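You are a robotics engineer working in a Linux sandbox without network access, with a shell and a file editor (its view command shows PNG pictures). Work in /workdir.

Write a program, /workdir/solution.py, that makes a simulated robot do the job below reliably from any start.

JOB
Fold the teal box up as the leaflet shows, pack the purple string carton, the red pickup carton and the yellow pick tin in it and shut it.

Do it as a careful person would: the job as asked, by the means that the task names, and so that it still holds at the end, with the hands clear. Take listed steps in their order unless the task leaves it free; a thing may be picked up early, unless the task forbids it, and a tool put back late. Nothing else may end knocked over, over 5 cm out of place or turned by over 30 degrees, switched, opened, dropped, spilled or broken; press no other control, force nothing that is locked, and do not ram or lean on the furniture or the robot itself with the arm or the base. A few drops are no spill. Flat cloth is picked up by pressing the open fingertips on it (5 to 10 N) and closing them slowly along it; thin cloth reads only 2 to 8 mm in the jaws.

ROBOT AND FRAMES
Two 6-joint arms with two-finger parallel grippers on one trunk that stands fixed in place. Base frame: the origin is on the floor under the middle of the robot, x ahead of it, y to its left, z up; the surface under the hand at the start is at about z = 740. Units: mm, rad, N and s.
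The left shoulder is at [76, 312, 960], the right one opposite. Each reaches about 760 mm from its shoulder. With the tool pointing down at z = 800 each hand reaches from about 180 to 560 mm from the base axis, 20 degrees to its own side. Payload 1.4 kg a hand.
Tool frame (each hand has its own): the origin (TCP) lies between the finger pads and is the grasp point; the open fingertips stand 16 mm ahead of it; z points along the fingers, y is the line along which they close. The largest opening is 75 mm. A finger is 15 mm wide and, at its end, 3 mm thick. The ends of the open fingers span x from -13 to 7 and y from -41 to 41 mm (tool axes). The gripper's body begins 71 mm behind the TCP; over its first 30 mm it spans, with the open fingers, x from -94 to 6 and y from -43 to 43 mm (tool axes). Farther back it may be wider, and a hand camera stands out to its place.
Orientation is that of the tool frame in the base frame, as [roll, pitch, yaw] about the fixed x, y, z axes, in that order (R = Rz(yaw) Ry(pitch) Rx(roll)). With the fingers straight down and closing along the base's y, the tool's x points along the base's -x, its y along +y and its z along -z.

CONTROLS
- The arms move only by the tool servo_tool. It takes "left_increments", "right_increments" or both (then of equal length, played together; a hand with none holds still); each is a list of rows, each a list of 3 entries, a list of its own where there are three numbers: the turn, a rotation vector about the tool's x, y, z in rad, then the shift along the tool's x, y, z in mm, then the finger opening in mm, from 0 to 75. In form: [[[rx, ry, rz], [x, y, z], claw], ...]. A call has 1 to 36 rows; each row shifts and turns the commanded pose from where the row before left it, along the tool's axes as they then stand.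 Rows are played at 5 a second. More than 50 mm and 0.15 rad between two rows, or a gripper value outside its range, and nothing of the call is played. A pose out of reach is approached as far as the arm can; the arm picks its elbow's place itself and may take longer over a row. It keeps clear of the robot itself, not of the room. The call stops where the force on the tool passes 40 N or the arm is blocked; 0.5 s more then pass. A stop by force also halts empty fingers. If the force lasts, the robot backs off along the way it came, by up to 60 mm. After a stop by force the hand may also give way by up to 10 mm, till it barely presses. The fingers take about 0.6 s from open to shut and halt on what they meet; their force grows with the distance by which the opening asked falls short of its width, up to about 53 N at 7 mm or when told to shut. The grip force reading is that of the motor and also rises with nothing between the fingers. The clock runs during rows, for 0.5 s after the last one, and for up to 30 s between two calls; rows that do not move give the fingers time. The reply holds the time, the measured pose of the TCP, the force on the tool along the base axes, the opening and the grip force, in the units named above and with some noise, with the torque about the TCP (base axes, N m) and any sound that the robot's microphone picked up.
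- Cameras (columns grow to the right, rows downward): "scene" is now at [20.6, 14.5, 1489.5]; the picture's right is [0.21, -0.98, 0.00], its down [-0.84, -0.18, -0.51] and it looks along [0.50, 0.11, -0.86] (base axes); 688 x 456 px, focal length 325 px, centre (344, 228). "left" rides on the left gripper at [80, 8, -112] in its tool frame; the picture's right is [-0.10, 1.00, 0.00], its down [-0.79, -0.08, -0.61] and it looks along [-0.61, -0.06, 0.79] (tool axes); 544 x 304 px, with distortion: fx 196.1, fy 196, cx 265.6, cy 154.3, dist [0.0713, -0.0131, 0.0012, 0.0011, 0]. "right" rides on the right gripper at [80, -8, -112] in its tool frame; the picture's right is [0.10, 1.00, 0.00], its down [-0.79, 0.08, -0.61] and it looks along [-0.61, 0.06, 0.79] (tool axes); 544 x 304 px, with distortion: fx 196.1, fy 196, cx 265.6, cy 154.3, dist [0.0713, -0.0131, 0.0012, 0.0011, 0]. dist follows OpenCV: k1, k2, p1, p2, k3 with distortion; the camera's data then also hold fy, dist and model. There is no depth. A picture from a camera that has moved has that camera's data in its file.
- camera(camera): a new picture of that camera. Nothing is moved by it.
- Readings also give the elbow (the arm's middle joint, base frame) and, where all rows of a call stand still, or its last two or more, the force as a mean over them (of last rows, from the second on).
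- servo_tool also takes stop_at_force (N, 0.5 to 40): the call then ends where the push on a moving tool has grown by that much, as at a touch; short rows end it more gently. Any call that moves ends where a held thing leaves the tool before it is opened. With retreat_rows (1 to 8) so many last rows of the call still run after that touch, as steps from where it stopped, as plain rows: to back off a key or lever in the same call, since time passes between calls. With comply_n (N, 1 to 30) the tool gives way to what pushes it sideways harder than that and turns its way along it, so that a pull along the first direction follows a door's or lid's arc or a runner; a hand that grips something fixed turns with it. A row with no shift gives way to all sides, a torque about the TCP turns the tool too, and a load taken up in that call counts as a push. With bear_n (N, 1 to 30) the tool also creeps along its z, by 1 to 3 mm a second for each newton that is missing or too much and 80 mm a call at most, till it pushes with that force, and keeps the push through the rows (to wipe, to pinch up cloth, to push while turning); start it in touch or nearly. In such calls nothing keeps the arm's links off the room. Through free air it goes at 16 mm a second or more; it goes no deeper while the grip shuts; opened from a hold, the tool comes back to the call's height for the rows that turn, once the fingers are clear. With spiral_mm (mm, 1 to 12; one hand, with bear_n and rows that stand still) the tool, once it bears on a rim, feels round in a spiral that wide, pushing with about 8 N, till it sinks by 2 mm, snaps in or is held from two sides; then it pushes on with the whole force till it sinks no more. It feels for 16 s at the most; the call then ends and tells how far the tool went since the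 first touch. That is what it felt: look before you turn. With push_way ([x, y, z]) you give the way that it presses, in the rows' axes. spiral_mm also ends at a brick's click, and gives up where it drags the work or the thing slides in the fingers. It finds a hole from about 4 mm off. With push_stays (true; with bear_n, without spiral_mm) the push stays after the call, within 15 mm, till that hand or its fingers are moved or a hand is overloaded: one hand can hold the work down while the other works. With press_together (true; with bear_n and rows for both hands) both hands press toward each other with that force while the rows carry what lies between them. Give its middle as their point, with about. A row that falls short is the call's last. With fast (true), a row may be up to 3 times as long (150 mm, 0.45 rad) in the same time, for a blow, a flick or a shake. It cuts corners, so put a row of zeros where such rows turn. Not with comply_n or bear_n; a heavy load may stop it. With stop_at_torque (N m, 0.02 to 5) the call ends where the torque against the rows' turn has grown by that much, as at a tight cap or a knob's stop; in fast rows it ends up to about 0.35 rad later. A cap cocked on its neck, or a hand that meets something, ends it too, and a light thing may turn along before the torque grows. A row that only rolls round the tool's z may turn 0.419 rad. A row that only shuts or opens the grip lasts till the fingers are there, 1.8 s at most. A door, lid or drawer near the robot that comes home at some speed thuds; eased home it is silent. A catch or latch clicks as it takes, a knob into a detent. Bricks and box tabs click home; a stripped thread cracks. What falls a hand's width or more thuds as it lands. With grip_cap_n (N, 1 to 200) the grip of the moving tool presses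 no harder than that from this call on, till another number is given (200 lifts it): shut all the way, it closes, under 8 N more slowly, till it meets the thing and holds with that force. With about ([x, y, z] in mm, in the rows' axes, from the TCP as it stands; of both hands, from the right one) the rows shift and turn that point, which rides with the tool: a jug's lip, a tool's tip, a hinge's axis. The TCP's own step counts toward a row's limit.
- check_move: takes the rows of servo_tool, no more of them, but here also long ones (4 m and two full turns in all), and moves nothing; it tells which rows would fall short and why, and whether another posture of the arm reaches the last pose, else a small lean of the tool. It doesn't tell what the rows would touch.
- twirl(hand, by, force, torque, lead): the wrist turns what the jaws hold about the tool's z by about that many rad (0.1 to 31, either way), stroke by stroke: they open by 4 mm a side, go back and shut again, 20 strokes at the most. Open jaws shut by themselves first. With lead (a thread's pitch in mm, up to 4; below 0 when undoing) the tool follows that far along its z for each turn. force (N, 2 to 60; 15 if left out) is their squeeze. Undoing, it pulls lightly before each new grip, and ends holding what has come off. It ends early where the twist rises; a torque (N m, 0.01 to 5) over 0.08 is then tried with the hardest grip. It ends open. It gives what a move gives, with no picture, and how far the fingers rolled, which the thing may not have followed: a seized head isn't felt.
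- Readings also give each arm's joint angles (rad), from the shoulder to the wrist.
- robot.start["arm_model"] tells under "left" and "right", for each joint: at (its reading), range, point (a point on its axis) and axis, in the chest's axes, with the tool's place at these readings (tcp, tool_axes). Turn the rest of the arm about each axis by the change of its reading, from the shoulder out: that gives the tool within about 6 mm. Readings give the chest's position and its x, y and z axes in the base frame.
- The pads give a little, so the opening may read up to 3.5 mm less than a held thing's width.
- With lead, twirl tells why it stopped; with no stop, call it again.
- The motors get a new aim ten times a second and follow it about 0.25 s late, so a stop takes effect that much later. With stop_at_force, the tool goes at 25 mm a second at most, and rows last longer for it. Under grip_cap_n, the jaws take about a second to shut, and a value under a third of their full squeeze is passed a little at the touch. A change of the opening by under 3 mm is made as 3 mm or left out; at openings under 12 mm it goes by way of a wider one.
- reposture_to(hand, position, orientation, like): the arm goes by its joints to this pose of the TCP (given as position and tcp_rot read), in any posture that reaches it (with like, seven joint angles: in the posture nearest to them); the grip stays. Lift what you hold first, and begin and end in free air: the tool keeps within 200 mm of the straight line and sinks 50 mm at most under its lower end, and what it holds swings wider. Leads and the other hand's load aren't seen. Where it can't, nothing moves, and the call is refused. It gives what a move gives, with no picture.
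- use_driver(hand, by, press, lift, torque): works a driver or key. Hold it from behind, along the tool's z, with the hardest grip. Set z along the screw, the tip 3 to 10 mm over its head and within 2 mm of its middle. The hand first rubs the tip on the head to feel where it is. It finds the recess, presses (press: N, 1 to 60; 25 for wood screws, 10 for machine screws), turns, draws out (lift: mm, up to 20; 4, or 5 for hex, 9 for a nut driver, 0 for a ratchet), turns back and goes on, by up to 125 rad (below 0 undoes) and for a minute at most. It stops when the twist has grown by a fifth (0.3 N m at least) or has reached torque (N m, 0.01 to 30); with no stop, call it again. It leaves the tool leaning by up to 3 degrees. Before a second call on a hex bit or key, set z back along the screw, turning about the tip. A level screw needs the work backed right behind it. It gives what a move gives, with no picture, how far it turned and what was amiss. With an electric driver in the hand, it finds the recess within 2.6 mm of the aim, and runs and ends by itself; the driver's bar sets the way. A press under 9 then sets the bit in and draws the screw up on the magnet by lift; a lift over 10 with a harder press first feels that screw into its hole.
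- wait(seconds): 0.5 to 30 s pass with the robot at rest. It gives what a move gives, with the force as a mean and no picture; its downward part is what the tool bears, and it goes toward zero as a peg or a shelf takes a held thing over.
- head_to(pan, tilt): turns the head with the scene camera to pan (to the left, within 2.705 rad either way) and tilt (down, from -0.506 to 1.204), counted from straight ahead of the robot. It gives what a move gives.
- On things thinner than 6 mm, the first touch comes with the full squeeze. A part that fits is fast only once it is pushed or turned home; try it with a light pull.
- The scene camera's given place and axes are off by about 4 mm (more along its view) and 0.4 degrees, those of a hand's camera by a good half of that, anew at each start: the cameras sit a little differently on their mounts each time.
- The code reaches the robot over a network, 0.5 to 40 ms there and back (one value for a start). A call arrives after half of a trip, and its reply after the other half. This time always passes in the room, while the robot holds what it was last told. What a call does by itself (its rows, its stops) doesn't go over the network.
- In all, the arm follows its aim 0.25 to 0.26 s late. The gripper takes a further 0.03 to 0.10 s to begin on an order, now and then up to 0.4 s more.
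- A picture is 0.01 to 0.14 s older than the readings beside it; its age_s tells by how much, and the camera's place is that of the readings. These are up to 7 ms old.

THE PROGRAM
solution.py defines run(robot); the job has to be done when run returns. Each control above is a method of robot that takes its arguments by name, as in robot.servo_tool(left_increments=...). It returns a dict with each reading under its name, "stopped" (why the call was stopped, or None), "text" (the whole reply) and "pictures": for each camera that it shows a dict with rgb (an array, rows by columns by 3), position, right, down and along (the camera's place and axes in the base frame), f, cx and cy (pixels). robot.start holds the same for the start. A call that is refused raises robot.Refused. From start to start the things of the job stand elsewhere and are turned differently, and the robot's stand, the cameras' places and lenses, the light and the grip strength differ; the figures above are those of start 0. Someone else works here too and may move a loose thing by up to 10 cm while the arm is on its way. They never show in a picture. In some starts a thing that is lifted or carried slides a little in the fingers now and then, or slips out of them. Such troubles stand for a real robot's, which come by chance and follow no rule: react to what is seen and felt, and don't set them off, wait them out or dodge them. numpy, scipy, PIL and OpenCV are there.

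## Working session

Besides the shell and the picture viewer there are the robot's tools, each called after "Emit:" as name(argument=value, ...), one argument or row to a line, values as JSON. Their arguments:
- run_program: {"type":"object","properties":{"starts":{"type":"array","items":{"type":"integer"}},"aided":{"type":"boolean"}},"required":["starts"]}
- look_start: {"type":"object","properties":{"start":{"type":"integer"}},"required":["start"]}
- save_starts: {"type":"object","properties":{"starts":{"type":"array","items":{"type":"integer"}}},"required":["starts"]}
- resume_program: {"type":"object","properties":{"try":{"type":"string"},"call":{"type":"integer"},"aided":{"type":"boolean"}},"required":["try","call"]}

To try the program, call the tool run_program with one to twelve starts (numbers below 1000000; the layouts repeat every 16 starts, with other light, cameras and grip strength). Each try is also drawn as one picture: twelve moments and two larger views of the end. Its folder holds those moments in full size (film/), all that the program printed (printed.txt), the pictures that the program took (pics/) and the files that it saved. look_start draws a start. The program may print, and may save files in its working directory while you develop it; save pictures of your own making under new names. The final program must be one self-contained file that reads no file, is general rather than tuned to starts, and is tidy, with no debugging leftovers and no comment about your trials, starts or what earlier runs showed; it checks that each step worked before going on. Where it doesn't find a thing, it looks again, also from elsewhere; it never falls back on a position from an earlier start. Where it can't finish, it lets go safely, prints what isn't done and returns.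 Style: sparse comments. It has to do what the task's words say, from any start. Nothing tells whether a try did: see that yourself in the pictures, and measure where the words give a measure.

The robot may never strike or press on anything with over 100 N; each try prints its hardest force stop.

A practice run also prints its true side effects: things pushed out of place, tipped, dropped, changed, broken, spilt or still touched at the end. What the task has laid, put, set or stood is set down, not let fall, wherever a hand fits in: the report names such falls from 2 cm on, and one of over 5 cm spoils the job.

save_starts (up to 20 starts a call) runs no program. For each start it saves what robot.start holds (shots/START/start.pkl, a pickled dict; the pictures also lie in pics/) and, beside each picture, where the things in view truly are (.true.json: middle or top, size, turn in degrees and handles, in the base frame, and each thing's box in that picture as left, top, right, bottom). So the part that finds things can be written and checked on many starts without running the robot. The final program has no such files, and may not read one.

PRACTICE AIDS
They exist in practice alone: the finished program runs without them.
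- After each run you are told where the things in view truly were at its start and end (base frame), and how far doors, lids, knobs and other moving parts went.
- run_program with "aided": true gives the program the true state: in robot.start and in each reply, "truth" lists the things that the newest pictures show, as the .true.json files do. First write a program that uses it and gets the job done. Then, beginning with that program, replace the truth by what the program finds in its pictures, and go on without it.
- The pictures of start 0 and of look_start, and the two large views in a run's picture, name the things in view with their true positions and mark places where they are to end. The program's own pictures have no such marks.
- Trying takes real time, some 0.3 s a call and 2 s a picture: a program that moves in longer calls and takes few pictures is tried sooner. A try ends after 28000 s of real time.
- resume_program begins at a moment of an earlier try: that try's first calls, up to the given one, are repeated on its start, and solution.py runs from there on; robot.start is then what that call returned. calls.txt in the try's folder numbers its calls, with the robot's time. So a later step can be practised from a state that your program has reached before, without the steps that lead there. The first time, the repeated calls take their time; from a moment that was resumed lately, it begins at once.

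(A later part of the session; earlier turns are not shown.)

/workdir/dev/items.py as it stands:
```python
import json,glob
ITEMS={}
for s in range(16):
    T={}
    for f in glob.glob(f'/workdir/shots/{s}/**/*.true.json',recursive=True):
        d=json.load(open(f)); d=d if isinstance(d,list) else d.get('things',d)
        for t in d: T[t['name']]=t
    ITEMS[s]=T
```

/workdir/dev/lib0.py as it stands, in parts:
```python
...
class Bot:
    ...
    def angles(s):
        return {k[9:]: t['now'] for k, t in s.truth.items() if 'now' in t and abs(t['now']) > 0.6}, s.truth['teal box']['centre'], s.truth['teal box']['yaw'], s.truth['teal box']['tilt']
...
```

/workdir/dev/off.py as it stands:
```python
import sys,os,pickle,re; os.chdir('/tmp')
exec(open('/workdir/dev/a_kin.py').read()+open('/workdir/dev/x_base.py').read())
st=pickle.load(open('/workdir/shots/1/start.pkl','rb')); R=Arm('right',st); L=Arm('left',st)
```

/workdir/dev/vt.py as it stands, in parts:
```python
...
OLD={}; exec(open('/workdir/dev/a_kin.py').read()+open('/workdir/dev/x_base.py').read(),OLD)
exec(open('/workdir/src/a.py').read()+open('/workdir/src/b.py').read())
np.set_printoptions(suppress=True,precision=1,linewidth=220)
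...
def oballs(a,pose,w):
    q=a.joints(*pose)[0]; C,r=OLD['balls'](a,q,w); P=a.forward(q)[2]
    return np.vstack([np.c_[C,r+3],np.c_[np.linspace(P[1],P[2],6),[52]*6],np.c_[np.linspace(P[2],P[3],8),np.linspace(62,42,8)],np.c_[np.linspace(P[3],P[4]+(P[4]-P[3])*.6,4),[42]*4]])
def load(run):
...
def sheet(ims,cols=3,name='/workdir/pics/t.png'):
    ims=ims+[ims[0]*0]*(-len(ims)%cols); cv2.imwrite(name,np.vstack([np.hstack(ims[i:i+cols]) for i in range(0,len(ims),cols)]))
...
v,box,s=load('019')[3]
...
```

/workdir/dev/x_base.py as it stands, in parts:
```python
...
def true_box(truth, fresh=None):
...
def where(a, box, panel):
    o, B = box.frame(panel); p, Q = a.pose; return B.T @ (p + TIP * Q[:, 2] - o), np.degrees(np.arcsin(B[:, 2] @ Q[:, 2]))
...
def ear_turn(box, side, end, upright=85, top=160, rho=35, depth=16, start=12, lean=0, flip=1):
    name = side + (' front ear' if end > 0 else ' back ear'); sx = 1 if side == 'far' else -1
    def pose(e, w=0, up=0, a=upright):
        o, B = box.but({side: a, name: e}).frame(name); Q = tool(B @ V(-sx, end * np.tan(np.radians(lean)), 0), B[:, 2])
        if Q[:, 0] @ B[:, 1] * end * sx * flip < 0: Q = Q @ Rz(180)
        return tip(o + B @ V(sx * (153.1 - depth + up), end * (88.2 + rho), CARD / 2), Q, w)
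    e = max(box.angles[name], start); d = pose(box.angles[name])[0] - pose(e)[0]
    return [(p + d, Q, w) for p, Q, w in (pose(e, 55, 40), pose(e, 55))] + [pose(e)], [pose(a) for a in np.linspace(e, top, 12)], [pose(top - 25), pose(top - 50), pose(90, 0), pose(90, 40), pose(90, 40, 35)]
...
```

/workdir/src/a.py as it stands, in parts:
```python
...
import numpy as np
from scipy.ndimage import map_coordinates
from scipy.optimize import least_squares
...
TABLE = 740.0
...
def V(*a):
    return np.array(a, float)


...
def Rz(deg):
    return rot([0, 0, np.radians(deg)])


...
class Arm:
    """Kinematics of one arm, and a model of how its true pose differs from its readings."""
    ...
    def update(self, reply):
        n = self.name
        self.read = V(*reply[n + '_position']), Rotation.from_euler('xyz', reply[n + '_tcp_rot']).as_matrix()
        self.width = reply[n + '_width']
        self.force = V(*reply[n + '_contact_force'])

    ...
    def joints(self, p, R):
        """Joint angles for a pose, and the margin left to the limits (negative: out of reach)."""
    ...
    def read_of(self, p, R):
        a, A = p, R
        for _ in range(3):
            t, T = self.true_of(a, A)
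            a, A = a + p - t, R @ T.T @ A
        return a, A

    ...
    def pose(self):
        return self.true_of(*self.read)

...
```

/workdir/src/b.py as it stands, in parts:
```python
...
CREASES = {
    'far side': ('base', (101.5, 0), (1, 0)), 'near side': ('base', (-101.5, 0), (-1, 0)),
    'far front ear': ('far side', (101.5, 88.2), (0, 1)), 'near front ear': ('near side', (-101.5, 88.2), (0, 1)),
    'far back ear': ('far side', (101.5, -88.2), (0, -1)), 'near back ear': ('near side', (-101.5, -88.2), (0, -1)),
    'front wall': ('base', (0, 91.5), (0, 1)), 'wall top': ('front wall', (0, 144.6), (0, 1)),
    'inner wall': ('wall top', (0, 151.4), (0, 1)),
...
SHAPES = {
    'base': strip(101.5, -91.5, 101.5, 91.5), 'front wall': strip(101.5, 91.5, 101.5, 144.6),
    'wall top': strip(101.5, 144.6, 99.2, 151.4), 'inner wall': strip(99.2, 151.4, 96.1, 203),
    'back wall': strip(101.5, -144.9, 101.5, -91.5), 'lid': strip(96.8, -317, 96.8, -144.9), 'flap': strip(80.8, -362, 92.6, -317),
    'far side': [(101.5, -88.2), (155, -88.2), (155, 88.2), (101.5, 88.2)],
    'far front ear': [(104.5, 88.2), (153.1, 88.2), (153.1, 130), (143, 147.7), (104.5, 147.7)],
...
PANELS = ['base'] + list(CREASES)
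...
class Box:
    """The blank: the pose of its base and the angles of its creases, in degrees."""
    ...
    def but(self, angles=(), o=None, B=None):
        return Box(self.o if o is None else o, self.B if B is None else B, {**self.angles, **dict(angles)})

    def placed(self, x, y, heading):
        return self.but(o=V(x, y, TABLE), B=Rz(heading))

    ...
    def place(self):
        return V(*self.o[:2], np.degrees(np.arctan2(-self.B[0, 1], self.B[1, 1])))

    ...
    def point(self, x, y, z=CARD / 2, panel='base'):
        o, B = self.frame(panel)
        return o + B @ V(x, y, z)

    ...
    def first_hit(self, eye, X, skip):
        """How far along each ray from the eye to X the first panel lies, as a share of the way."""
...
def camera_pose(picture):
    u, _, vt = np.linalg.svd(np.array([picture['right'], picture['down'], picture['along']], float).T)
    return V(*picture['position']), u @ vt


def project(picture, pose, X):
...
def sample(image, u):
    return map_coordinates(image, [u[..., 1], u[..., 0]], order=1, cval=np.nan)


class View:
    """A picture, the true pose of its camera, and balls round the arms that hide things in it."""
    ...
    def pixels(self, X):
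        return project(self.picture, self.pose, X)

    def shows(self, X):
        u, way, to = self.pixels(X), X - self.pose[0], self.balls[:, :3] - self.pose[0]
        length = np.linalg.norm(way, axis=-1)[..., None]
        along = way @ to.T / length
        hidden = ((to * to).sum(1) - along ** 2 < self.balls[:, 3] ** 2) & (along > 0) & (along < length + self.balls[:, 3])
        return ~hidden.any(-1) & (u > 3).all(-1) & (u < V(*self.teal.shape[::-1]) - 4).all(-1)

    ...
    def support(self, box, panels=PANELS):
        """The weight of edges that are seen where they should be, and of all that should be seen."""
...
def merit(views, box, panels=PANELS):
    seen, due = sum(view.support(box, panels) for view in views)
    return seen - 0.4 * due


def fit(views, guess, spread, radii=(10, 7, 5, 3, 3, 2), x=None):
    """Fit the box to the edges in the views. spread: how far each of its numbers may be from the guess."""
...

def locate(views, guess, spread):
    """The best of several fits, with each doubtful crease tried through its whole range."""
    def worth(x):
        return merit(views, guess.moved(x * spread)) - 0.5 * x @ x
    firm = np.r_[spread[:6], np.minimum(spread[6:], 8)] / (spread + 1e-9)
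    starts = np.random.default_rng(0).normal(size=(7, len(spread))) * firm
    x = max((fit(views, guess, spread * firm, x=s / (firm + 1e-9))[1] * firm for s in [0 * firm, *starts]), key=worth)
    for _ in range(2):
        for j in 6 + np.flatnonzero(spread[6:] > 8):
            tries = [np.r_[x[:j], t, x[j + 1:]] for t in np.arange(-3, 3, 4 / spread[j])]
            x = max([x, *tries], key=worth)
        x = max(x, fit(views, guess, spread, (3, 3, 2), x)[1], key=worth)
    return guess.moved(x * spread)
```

```bash
cd /workdir; cat > /tmp/q.py <<'E'
exec(open('/workdir/dev/items.py').read())
for s in range(16):
    T=ITEMS[s]
    print(s,[ (k[:9],t.get('centre') or t.get('top'),t.get('size'),t.get('yaw')) for k,t in T.items() if not k.startswith('teal box ') and not k.startswith(('purple','red','yellow','goal'))])
E
python3 /tmp/q.py | cut -c1-260; ls shots/3 shots/3/pics; python3 - <<'E'
import cv2,numpy as np
ims=[cv2.imread(f'/workdir/shots/{s}/pics/000_scene.png') for s in (3,6,8,4)]
print([i.shape for i in ims])
cv2.imwrite('/workdir/pics/t.png',np.vstack([np.hstack(ims[:2]),np.hstack(ims[2:])]))
E
```

```text
0 [('teal box', [500.0, -110.0, 741.0], [203.0, 183.0, 3.0], 166.0)]
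1 [('teal box', [424.0, -125.0, 741.0], [203.0, 183.0, 3.0], -177.0), ('caddy', [500.0, 440.0, 756.0], [232.0, 308.0, 32.0], -90.0)]
2 [('teal box', [418.0, -189.0, 741.0], [203.0, 183.0, 3.0], 163.0), ('caddy', [450.0, 340.0, 756.0], [232.0, 308.0, 32.0], -90.0)]
3 [('teal box', [361.0, -186.0, 741.0], [203.0, 183.0, 3.0], 174.0)]
4 [('teal box', [490.0, -215.0, 741.0], [203.0, 183.0, 3.0], 159.0)]
5 [('teal box', [392.0, -227.0, 741.0], [203.0, 183.0, 3.0], -180.0), ('caddy', [450.0, 290.0, 756.0], [232.0, 308.0, 32.0], -90.0)]
6 [('teal box', [343.0, -217.0, 741.0], [203.0, 183.0, 3.0], -172.0), ('caddy', [400.0, 340.0, 756.0], [232.0, 308.0, 32.0], -90.0)]
7 [('teal box', [412.0, -72.0, 741.0], [203.0, 183.0, 3.0], 179.0)]
8 [('teal box', [491.0, -193.0, 741.0], [203.0, 183.0, 3.0], -165.0)]
9 [('teal box', [497.0, -84.0, 741.0], [203.0, 183.0, 3.0], 176.0), ('caddy', [500.0, 440.0, 756.0], [232.0, 308.0, 32.0], -90.0)]
10 [('teal box', [467.0, -90.0, 741.0], [203.0, 183.0, 3.0], 157.0)]
11 [('teal box', [463.0, -275.0, 741.0], [203.0, 183.0, 3.0], 178.0), ('caddy', [450.0, 290.0, 756.0], [232.0, 308.0, 32.0], -90.0)]
12 [('teal box', [385.0, -103.0, 741.0], [203.0, 183.0, 3.0], 175.0)]
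13 [('teal box', [426.0, -109.0, 741.0], [203.0, 183.0, 3.0], 176.0)]
14 [('teal box', [467.0, -186.0, 741.0], [203.0, 183.0, 3.0], 176.0), ('caddy', [450.0, 390.0, 756.0], [232.0, 308.0, 32.0], -90.0)]
15 [('teal box', [472.0, -116.0, 741.0], [203.0, 183.0, 3.0], 174.0), ('caddy', [500.0, 390.0, 756.0], [232.0, 308.0, 32.0], -90.0)]
shots/3:
pics
start.pkl

shots/3/pics:
000_left.json
000_left.png
000_left.true.json
000_right.json
000_right.png
000_right.true.json
000_scene.json
000_scene.png
000_scene.true.json
[(456, 688, 3), (456, 688, 3), (456, 688, 3), (456, 688, 3)]
```

View /workdir/pics/t.png

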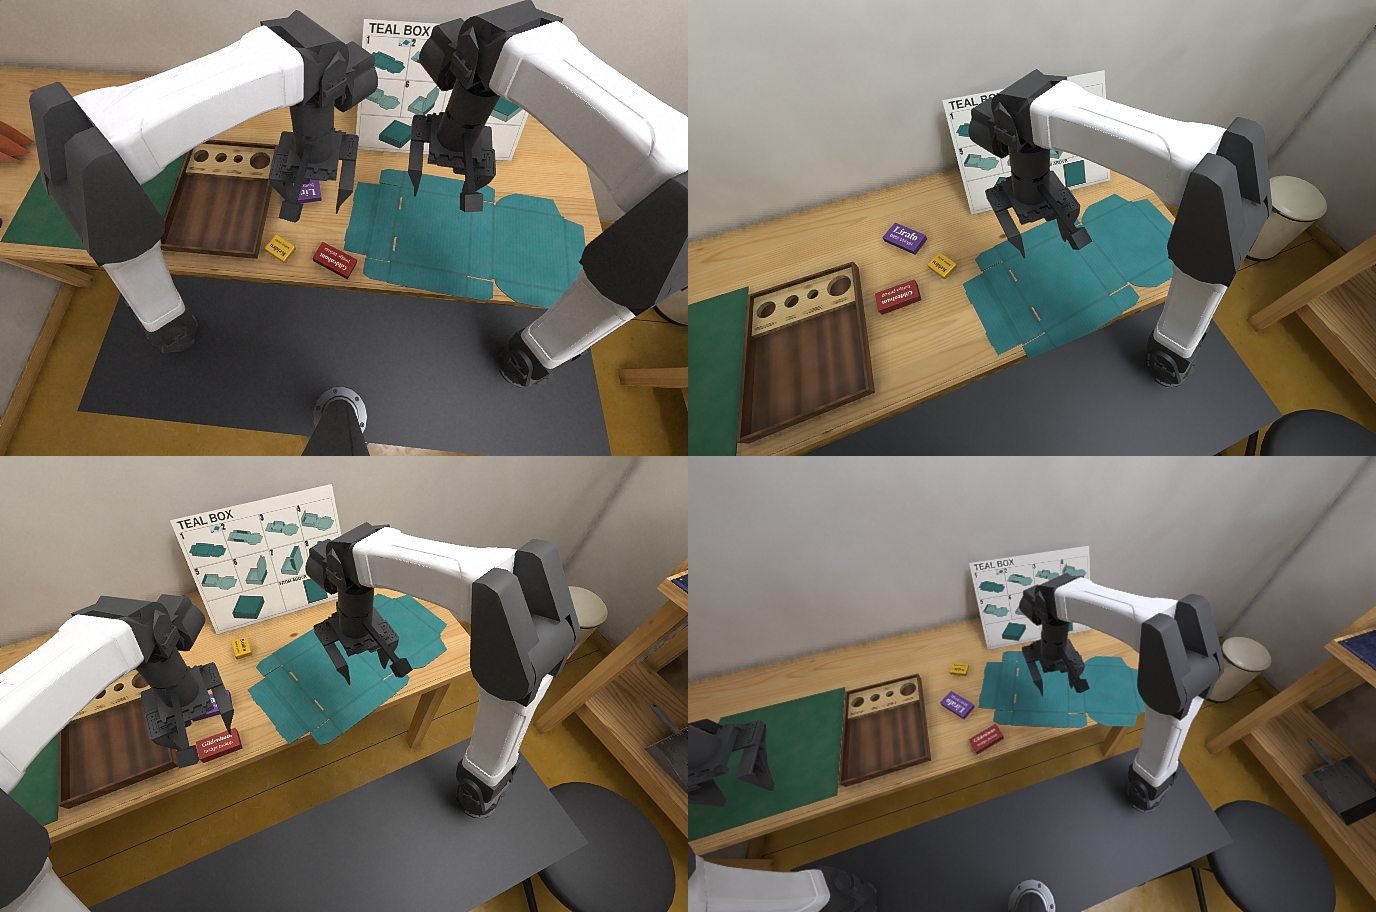

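```bash
cd /workdir; cat > /tmp/q.py <<'E'
exec(open('/workdir/dev/vt.py').read()); exec(open('/workdir/dev/items.py').read())
SZ=OLD['SIZES']
for s in range(16):
    st=pickle.load(open(f'/workdir/shots/{s}/start.pkl','rb')); pic=st['pictures']['scene']; hsv=cv2.cvtColor(pic['rgb'],cv2.COLOR_RGB2HSV_FULL).astype(float)*[360/256,1/255,1/255]; out=[]
    for n in SZ:
        t=ITEMS[s].get(n)
        if not t: out.append('-'); continue
        g=np.array([(x,y,.5) for x in np.linspace(-.4,.4,9) for y in np.linspace(-.4,.4,7)])*SZ[n]@Rz(t['yaw']).T+t['centre']
        u=np.round(project(pic,camera_pose(pic),g)).astype(int); c=hsv[u[:,1].clip(0,455),u[:,0].clip(0,687)]; c[:,0]=(c[:,0]+30)%360-30
        out.append('%4.0f %.2f %.2f'%(np.median(c[:,0]),np.percentile(c[:,1],70),np.median(c[:,2])))
    b=ITEMS[s]['teal box']['centre']; u=np.round(project(pic,camera_pose(pic),np.array([[b[0]+x,b[1]+y,740] for x in range(-100,100,10) for y in (215,225,235)],float))).astype(int); c=hsv[u[:,1],u[:,0]]
    print(s,' | '.join(out),'| wood %4.0f %.2f %.2f'%tuple(np.median(c,0)))
S=load('067'); print([(s['cam'],s['tag']) for v,b,s in S])
sheet([cv2.resize(s['pic']['rgb'][...,::-1],(544,304)) for v,b,s in S if s['tag'] in('over','packed','carry')])
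E
python3 /tmp/q.py
```

```text
0  277 0.41 0.54 |    6 0.60 0.57 |   42 0.77 0.80 | wood   34 0.45 0.74
1  292 0.37 0.52 |   10 0.64 0.61 |   41 0.79 0.85 | wood   32 0.52 0.81
2  281 0.43 0.43 |    6 0.64 0.50 |   42 0.73 0.77 | wood   35 0.46 0.72
3  276 0.37 0.38 |    4 0.71 0.47 |   42 0.75 0.76 | wood   32 0.46 0.67
4  270 0.47 0.49 |    1 0.59 0.50 |   42 0.74 0.73 | wood   34 0.44 0.63
5  263 0.47 0.53 |    1 0.55 0.45 |  214 0.14 0.24 | wood   35 0.42 0.57
6  270 0.47 0.49 |    4 0.63 0.51 |   44 0.74 0.72 | wood   37 0.44 0.71
7  269 0.38 0.44 |    4 0.61 0.49 |   44 0.72 0.69 | wood   37 0.44 0.65
8   30 0.04 0.27 |    7 0.61 0.60 |   41 0.78 0.82 | wood   34 0.47 0.80
9  278 0.35 0.29 |    4 0.70 0.45 |   41 0.68 0.60 | wood   32 0.48 0.67
10  270 0.36 0.52 |    4 0.58 0.63 |   44 0.72 0.93 | wood   35 0.40 0.90
11  270 0.48 0.57 |    1 0.58 0.56 |   42 0.75 0.81 | wood   34 0.43 0.71
12  270 0.47 0.49 |    1 0.68 0.49 |   42 0.72 0.80 | wood   34 0.43 0.75
13  271 0.38 0.47 |    3 0.59 0.58 |   44 0.75 0.82 | wood   34 0.43 0.76
14  263 0.49 0.56 |   -1 0.67 0.49 |   45 0.60 0.31 | wood   35 0.40 0.71
15  266 0.46 0.53 |    1 0.58 0.47 |  222 0.13 0.23 | wood   33 0.41 0.58
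[('scene', ''), ('scene', ''), ('scene', ''), ('left', 'over'), ('left', 'carry'), ('left', 'down'), ('left', 'packed'), ('scene', ''), ('left', 'over'), ('left', 'carry'), ('left', 'down'), ('left', 'packed'), ('scene', ''), ('left', 'over'), ('left', 'carry'), ('left', 'down'), ('left', 'packed'), ('scene', '')]
```

View /workdir/pics/t.png

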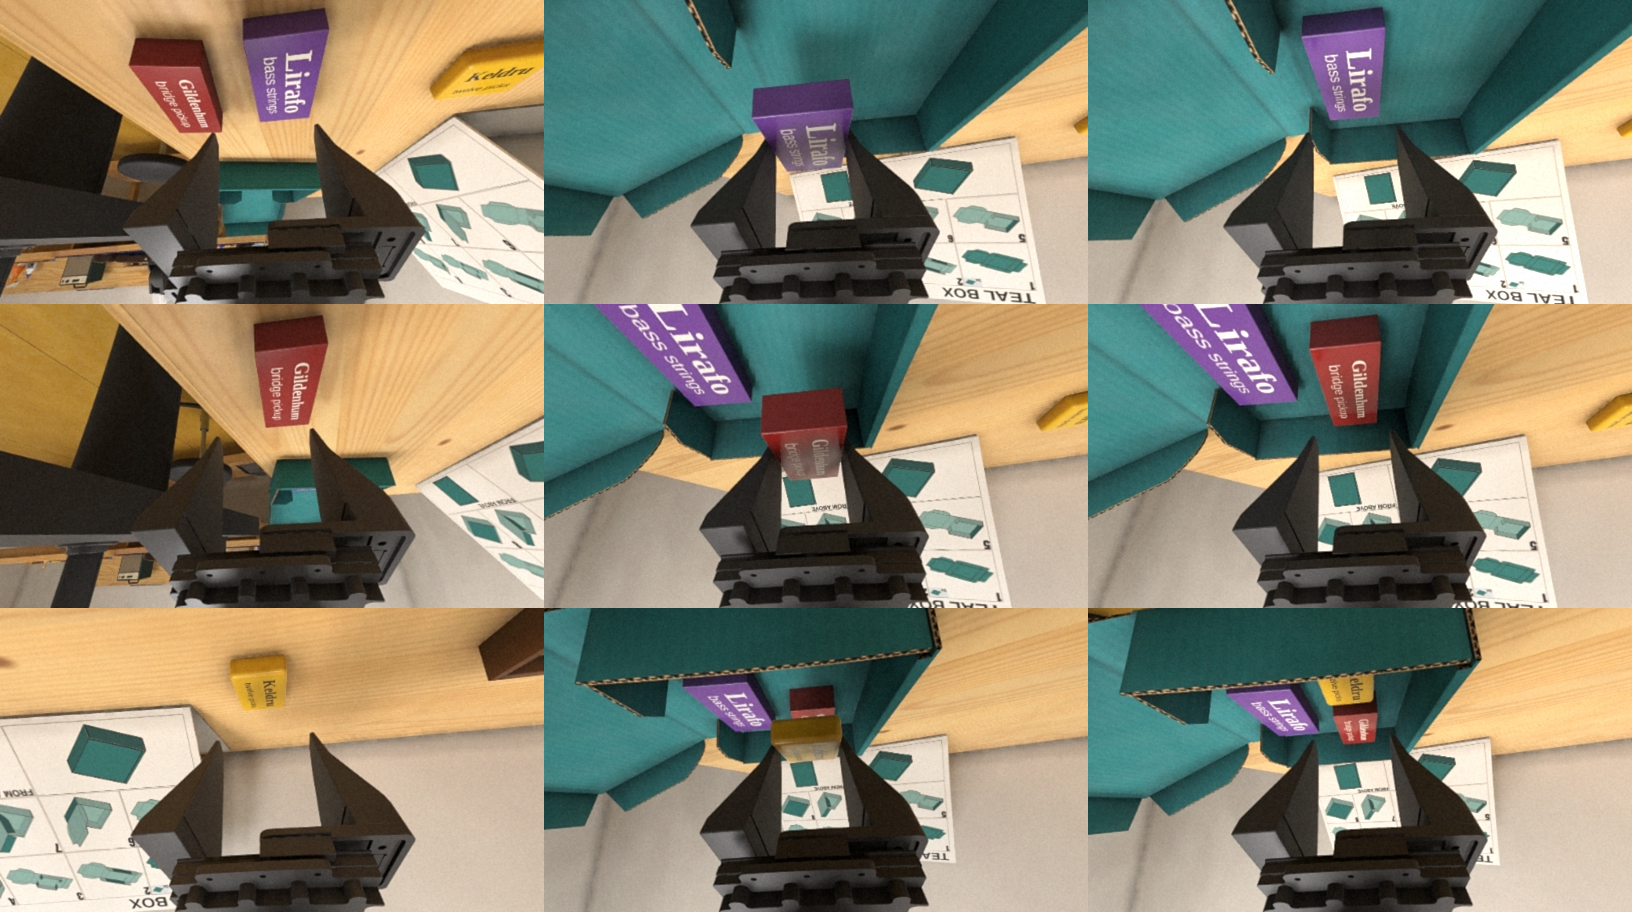

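```bash
cd /workdir; python3 - <<'E'
s=open('src/b.py').read()
i=s.index('def locate(')
s=s[:i]+'''def trust(views, box, panels=PANELS):
    seen, due = sum(view.support(box, panels) for view in views)
    return seen / (due + 5)


def locate(views, guess, spread, doubts=()):
    """The best of several fits; doubts gives the range through which a crease has to be tried."""
    def worth(fitted):
        return merit(views, fitted[0]) - 0.5 * fitted[1] @ fitted[1]
    starts = np.random.default_rng(0).normal(size=(6, len(spread))) * (np.arange(len(spread)) < 6)
    box = max((fit(views, guess, spread, x=x) for x in [None, *starts]), key=worth)[0]
    for _ in range(2 if doubts else 0):
        for crease, (low, high) in doubts.items():
            angle = max(np.arange(low, high + 1, 3.0),
                        key=lambda a: merit(views, box.but({crease: a})) - 0.03 * abs(a - guess.angles[crease]))
            box = box.but({crease: angle})
        box = fit(views, guess.but({k: box.angles[k] for k in doubts}, box.o, box.B), spread, (4, 3, 2))[0]
    return box


def spread_of(shift, rise, tilt, turn, bend):
    return np.r_[shift, shift, rise, tilt, tilt, turn, [bend] * len(CREASES)]
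'''
open('src/b.py','w').write(s)
E
cat > src/c.py <<'E'


def plan_grid(x0, x1, y0, y1, cell, z=TABLE):
    x, y = np.meshgrid(np.arange(x0, x1, cell), np.arange(y0, y1, cell), indexing='ij')
    return np.stack([x, y, np.full(x.shape, z)], -1)


def cast(eye, X, z):
    """Where the rays from the eye through X meet the level z."""
    return eye + (X - eye) * (z - eye[2]) / (X[..., 2:] - eye[2])


def find_box(view, shape, headings):
    """Search the whole table for a box that is folded like shape."""
    cell, half = 6.0, 75
    grid = plan_grid(420 - 130 * cell, 420 + 130 * cell, -150 - 140 * cell, -150 + 140 * cell, cell)
    teal = np.nan_to_num(np.clip((sample(view.teal, view.pixels(grid)) - 0.3) / 0.1, -1, 1))
    teal = (teal * np.array([view.shows(row) for row in grid])).astype(np.float32)
    found = []
    for heading in headings:
        box, shadow = shape.placed(420, -150, heading), np.zeros((2 * half + 1,) * 2, np.float32)
        for panel in PANELS:
            corners = cast(view.pose[0], np.array([box.point(*c, panel=panel) for c in SHAPES[panel]]), TABLE)
            cv2.fillConvexPoly(shadow, np.rint((corners - box.o)[:, 1::-1] / cell + half).astype(int), 1)
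        score = cv2.matchTemplate(teal, shadow - 0.3 * cv2.dilate(shadow, np.ones((9, 9))), cv2.TM_CCORR)
        i, j = np.unravel_index(score.argmax(), score.shape)
        found.append((score[i, j], *grid[i + half, j + half, :2], heading))
    boxes = [locate([view], shape.placed(*place), spread_of(12, 3, 0.5, 3, 1)) for _, *place in sorted(found)[-3:]]
    return max(boxes, key=lambda box: merit([view], box))


def find_table(view, box):
    """The x of the table's near edge, and of where the free table ends behind the box."""
    grid = plan_grid(100, 900, box.o[1] - 200, box.o[1] + 480, 2.0)[:, ::4]
    u = view.pixels(grid)
    red, blue = sample(view.rgb[..., 0], u), sample(view.rgb[..., 2], u)
    bare = np.array([view.shows(row) for row in grid]) & ~maximum_filter(sample(view.teal, u) > 0.05, (9, 1))
    wood = bare & (blue < 0.75 * red)
    bright = np.percentile(red[wood], 70)
    top = wood & (red > 0.72 * bright)
    step = np.where(bare[4:] & bare[:-4] & top[4:], np.clip((red[4:] - red[:-4]) / bright, 0, 0.3), 0).sum(1)
    step *= uniform_filter1d(top.mean(1), 20, origin=-10)[4:] * (grid[4:, 0, 0] < box.o[0])
    k = step.argmax()
    peak = np.clip(step[max(k - 4, 0):k + 5] - 0.6 * step[k], 0, None)
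    near = peak @ grid[2:-2, 0, 0][max(k - 4, 0):k + 5] / peak.sum()
    behind = minimum_filter(bare & ~wood, (5, 1)) & (grid[..., 0] > box.o[0] + 150) & (grid[..., 1] < box.o[1] + 200)
    ends = grid[behind.argmax(0), 0, 0][behind.any(0)]
    return near, np.percentile(ends, 20) if len(ends) else grid[-1, 0, 0]


# length, width, height, radius of the corners; place in the box
ITEMS = {'purple string carton': ((98, 54, 20, 0), (0, -51)),
         'red pickup carton': ((92, 46, 26, 0), (41, 26)),
         'yellow pick tin': ((60, 46, 18, 7), (-44, 24))}


def item_points(name, place, floor=TABLE):
    length, width, height, radius = ITEMS[name][0]
    a = np.radians(np.arange(0, 360, 45) + 22.5)
    ring = np.sign(np.c_[np.cos(a), np.sin(a)]) * V(length / 2 - radius, width / 2 - radius) + 1.08 * radius * np.c_[np.cos(a), np.sin(a)]
    return np.vstack([np.c_[ring, [z] * 8] for z in (0, height)]) @ Rz(place[2]).T + V(*place[:2], floor)


def item_colour(name, rgb):
    """About 1 on the item, and 0 or less on the things round it."""
    r, g, b = np.moveaxis(rgb + 6, -1, 0)
    if 'purple' in name:
        return (np.minimum(b, 1.4 * r) - g) / np.maximum(r, b) / 0.3
    if 'red' in name:
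        return np.minimum((r - g) / r - 0.2, 0.5 - 1.2 * abs(g - b) / r) / 0.35
    return np.minimum((g - b) / g - 0.35, 2.5 * (g / r - 0.6)) / 0.3 * (r > g)


def find_item(view, name, area, floor=TABLE, box=None):
    """Where the item lies within the area (x, y, heading), or None."""
    length, width, height, _ = ITEMS[name][0]
    eye, level, cell = view.pose[0], floor + height, 1.5
    grid = plan_grid(*area, cell, level)
    colour = np.nan_to_num(sample(item_colour(name, view.rgb), view.pixels(grid)))
    ways = np.array([Rz(a)[:, 0] for a in range(0, 360, 15)])
    found = [(2.5, None)]
    for threshold in (0.25, 0.45, 0.65):
        mask = cv2.morphologyEx((colour > threshold).astype(np.uint8), cv2.MORPH_OPEN, np.ones((2, 2)), anchor=(0, 0))
        for outline in cv2.findContours(cv2.morphologyEx(mask, cv2.MORPH_CLOSE, np.ones((7, 7))), cv2.RETR_EXTERNAL, cv2.CHAIN_APPROX_SIMPLE)[0]:
            hull = cv2.convexHull(outline)
            if not 0.5 < cv2.contourArea(hull) * cell ** 2 / (length * width) < 2.2:
                continue
            X = grid[hull[:, 0, 1], hull[:, 0, 0]]
            ends = X[(X @ ways.T).argmax(0)]
            free = view.shows(ends + 3 * ways)
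            if box is not None:
                free &= box.first_hit(eye, ends + 3 * ways, 0) > 1
            if free.sum() < 14:
                continue

            def misfit(x):
                return ((cast(eye, item_points(name, x, floor), level) @ ways.T).max(0) + x[3] - (ends * ways).sum(1))[free]
            for heading in (0, 45, 90, 135):
                fitted = least_squares(lambda x: np.r_[misfit(x), x[3]], V(*X.mean(0)[:2], heading, 0), loss='soft_l1', ftol=1e-3)
                found.append((abs(misfit(fitted.x)).mean() + 0.3 * abs(fitted.x[3]), fitted.x[:3]))
    return min(found, key=lambda f: f[0])[1]
E
sed -i 's/^from scipy.ndimage import map_coordinates/from scipy.ndimage import map_coordinates, maximum_filter, minimum_filter, uniform_filter1d/' src/a.py
sed -i "s#open('/workdir/src/b.py').read())#open('/workdir/src/b.py').read()+open('/workdir/src/c.py').read())#" dev/vt.py
cat > /tmp/q.py <<'E'
exec(open('/workdir/dev/items.py').read()); TR=ITEMS; exec(open('/workdir/dev/vt.py').read())
for s in range(16):
    st=pickle.load(open(f'/workdir/shots/{s}/start.pkl','rb')); pic=st['pictures']['scene']; A=[Arm(n,st) for n in ('left','right')]
    balls=np.vstack([oballs(a,a.pose,75) for a in A]); v=View(pic,camera_pose(pic),balls); t=time.time()
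    b=find_box(v,Box(V(0,0,0),np.eye(3)),range(-60,61,4)); t1=time.time()-t; T=TR[s]['teal box']
    m=fit([v],b.placed(*b.place),spread_of(6,6,.5,1,0))[0]; L=m.placed(*m.place); Q=L.B@m.B.T; v.pose=(L.o+Q@(v.pose[0]-m.o),Q@v.pose[1])
    e=L.place-V(*T['centre'][:2],(T['yaw']%360)-180); out=[]
    near,far=find_table(v,L); t=time.time()
    for n in ITEMS:
        p=find_item(v,n,(near,far+60,L.o[1]+150,500)); I=TR[s].get(n)
        out.append('None' if p is None else '?' if not I else str(V(*(p[:2]-I['centre'][:2]-e[:2]),(p[2]-I['yaw']+90)%180-90)))
    print(s,'%.1fs'%t1,e,'z %.1f'%(m.o[2]-740),'tr %.2f'%trust([v],L),'table %.1f %.0f'%(near-e[0],far),*out,'%.1fs'%(time.time()-t))
E
python3 /tmp/q.py
```

```text
0 0.6s [-1.1  1.3 -0. ] z -3.7 tr 0.91 table 299.8 684 [ 0.5 -0.2 -0.2] [-1.2  1.  -0.6] [ 0.1 -0.5  3.3] 0.2s
1 0.5s [-7.7 -6.9 -0.1] z 3.8 tr 0.86 table 300.7 684 [ 0.7 -0.4  0.1] [ 0.3 -0.1  0.4] [-0.1 -0.5 -2.6] 0.2s
2 0.6s [ 0.8  2.7 -0.7] z 3.3 tr 0.91 table 251.4 654 [ 2.6 -0.5 -1.9] [-0.1  0.4 -2.4] None 0.2s
3 0.6s [-1.1  4.8 -0.4] z -2.3 tr 0.92 table 201.6 588 None [ 0.9 -0.9  0.6] [1.1 0.5 0.7] 0.1s
4 0.6s [ 2.7 -1.3 -0.5] z -3.9 tr 0.82 table 300.6 712 [ 1.4 -1.4  0.6] [ 0.  -0.8 -1.8] [ 1.  -1.9 -0.1] 0.2s
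5 0.5s [-0.6  0.7 -0.2] z -1.3 tr 0.90 table 251.7 643 None [ 1.1 -1.6 -0.3] None 0.1s
6 0.6s [ 1.5  0.4 -0.2] z -5.0 tr 0.80 table 199.2 612 [0.1 0.4 0.9] [-1.5  1.3  0.3] [-1.  -0.2  1.7] 0.2s
7 0.6s [-7.  -4.1  0.2] z -3.5 tr 0.93 table 251.6 634 [ 2.7 -0.8 -0.4] [ 1.5 -1.2  1.9] [ 0.8 -3.2  0.4] 0.2s
8 0.6s [-4.8 -7.4  0.5] z -3.0 tr 0.89 table 349.7 742 None None [-0.7 -1.6 -1.4] 0.1s
9 0.6s [ 0.6 -1.2 -0. ] z -0.1 tr 0.92 table 301.3 712 None [ 0.6  1.1 -0.8] None 0.2s
10 0.6s [-2.2  1.5 -0.2] z -5.9 tr 0.90 table 299.9 696 [ 0.   0.5 -0.4] [-0.5  0.   0.4] [-0.7 -1.9  2.4] 0.2s
11 0.6s [ 0.3  0.4 -0.5] z 3.5 tr 0.91 table 250.8 642 [ 1.9 -1.4 -0.2] [ 0.6 -0.2  1. ] [ 0.5 -1.4 -3.8] 0.2s
12 0.6s [-3.5  0.9  0.4] z 1.3 tr 0.90 table 251.5 648 [1.3 0.1 0.7] [ 0.7 -1.   0.2] None 0.1s
13 0.6s [6.7 5.6 0.2] z -7.7 tr 0.93 table 249.7 642 None [-1.4 -0.4 -0.4] [-1.3 -2.6  8.1] 0.1s
14 0.5s [-3.  -1.8 -0.5] z 3.0 tr 0.92 table 250.9 660 [ 0.7 -0.3 -1.4] [ 0.2 -0.1  0.2] None 0.1s
15 0.6s [3.2 3.1 0.9] z -6.1 tr 0.89 table 298.7 688 [-1.4 -1.2 -0.2] [-3.6 -2.1  0.4] None 0.1s
```

```bash
cd /workdir; cat > /tmp/q.py <<'E'
exec(open('/workdir/dev/off.py').read())
def state(run,k=-1):
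    T=pickle.load(open(f'/workdir/runs/{run}_start1/states.pkl','rb')); l,r,truth=pickle.loads(T[sorted(T)[k]]); L.__dict__.update(l); R.__dict__.update(r); return true_box(truth)
def ap(PL,PR):
    ql,qr=L.joints(*L.read_of(*PL[:2]))[0],R.joints(*R.read_of(*PR[:2]))[0]
    A,a=balls(L,ql,PL[2]); B,b=balls(R,qr,PR[2]); D=np.linalg.norm(A[:,None]-B,axis=2)-a[:,None]-b
    return round(np.linalg.norm(A[-1]-B[-1])),round(D.min()),*[int(i) for i in np.unravel_index(D.argmin(),D.shape)]
box=state('042'); box.angles['far front ear']=-16; PL=(*L.pose,2)
for lean,rho in((0,40),(0,34),(-10,40),(-10,34)):
    P=ear_turn(box,'far',1,upright=87,top=150,rho=rho,lean=lean); print(lean,rho,[ap(PL,p) for p in (P[0]+P[1])[:7]])
P=ear_turn(box,'near',1,upright=87,top=150,rho=40); print('near',[ap(PL,p) for p in (P[0]+P[1])[:7]])
for run in ('057','066','068','069'):
    T=pickle.load(open(f'/workdir/runs/{run}_start1/states.pkl','rb')); out=[]
    for k in range(len(T)): state(run,k); out.append(ap((*L.goal,L.grip),(*R.goal,R.grip)))
    print(run,sorted(out)[:3],sorted(out,key=lambda o:o[1])[:3])
E
python3 /tmp/q.py; grep -h "other arm" runs/*/log.txt | cut -c1-200 | head -8; grep -n "out of reach" runs/064*/log.txt runs/065*/log.txt | cut -c150-500
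```

```text
0 40 [(249, 36, 9, 1), (234, 1, 9, 1), (227, -8, 9, 1), (227, -8, 9, 1), (227, -5, 9, 1), (226, 6, 10, 1), (226, 16, 10, 1)]
0 34 [(253, 36, 9, 1), (239, 1, 9, 1), (232, -6, 9, 1), (232, -6, 9, 1), (232, -3, 9, 1), (232, 10, 10, 1), (231, 19, 10, 1)]
-10 40 [(224, 21, 9, 1), (206, -13, 9, 1), (198, -23, 9, 1), (198, -23, 9, 1), (198, -19, 9, 1), (199, -17, 10, 1), (202, -1, 10, 1)]
-10 34 [(227, 19, 9, 1), (210, -15, 9, 1), (203, -24, 9, 1), (203, -24, 9, 1), (203, -20, 9, 1), (204, -14, 10, 1), (206, 0, 10, 1)]
near [(313, 112, 14, 8), (301, 93, 1, 1), (301, 93, 1, 1), (301, 93, 1, 1), (301, 93, 1, 1), (301, 93, 1, 1), (301, 93, 1, 1)]
057 [(201, 63, 12, 4), (201, 66, 9, 4), (205, 66, 12, 4)] [(252, 50, 14, 4), (221, 60, 12, 4), (211, 60, 12, 4)]
066 [(242, 158, 9, 20), (248, 104, 19, 9), (255, 151, 19, 20)] [(248, 104, 19, 9), (346, 144, 17, 3), (255, 151, 19, 20)]
068 [(259, 102, 10, 1), (288, 84, 9, 8), (289, 86, 9, 8)] [(328, 58, 8, 8), (288, 84, 9, 8), (289, 86, 9, 8)]
069 [(296, 34, 8, 8), (330, 71, 8, 8), (331, 87, 8, 5)] [(296, 34, 8, 8), (330, 71, 8, 8), (331, 87, 8, 5)]
92 right tip [-88.5 -70.9  39.3] err [-6.  -0.9 -4.2] rot [-0.1  0.3 -0.2] F [-1.1  0.4  0.3] w 70.0  ['right hand out of reach, approached as far as the arm can: row 8 (row 8: the arm would meet the 
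93 right tip [-88.5 -70.8  39.4] err [26.5 -1.1 40.2] rot [-0.3  0.3 -0.2] F [-0.9  0.1  0.1] w 70.0  ['right hand out of reach, approached as far as the arm can: row 1 (row 1: the arm would meet the 
95 right tip [-87.5 -70.3  40.6] err [-19.4  -0.3  -5.9] rot [ 0.2 -0.1  0.2] F [-1.   0.6 -1. ] w 70.0  ['right hand out of reach, approached as far as the arm can: row 8 (row 8: the arm would meet t
96 right tip [-87.4 -70.3  40.6] err [27.6 -0.6 41.4] rot [-0.  -0.1  0.2] F [-1.4  0.7 -1.8] w 70.0  ['right hand out of reach, approached as far as the arm can: row 1 (row 1: the arm would meet the 
98 right tip [-90.1 -69.4  39.3] err [-43.1   0.6  -2.3] rot [-0.   0.3  0.1] F [-3.2 -0.6 -2.9] w 70.0  ['right hand out of reach, approached as far as the arm can: row 6 (row 6: the arm would meet t
98 right tip [-90.  -69.3  39.2] err [25.1  0.5 40. ] rot [-0.4  0.3 -0. ] F [-0.7  0.4 -2.3] w 70.0  ['right hand out of reach, approached as far as the arm can: row 1 (row 1: the arm would meet the 
100 right tip [-88.6 -69.3  41. ] err [-57.4   0.5  14.2] rot [ 0.4 -0.2  0.1] F [-0.4  0.4 -1. ] w 70.0  ['right hand out of reach, approached as far as the arm can: row 6 (row 6: the arm would meet 
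101 right tip [-88.5 -69.3  41. ] err [26.5  0.4 41.8] rot [-0.  -0.2  0.1] F [ 1.5  0.5 -1. ] w 70.0  ['right hand out of reach, approached as far as the arm can: row 1 (row 1: the arm would meet the
oached as far as the arm can: row 15 (row 15: the arm would meet the robot's body; short by 23.0 mm and 0.0 rad)"]
proached as far as the arm can: row 28 (row 28: the arm would meet the robot's body; short by 19.0 mm and 0.0 rad)"]
```

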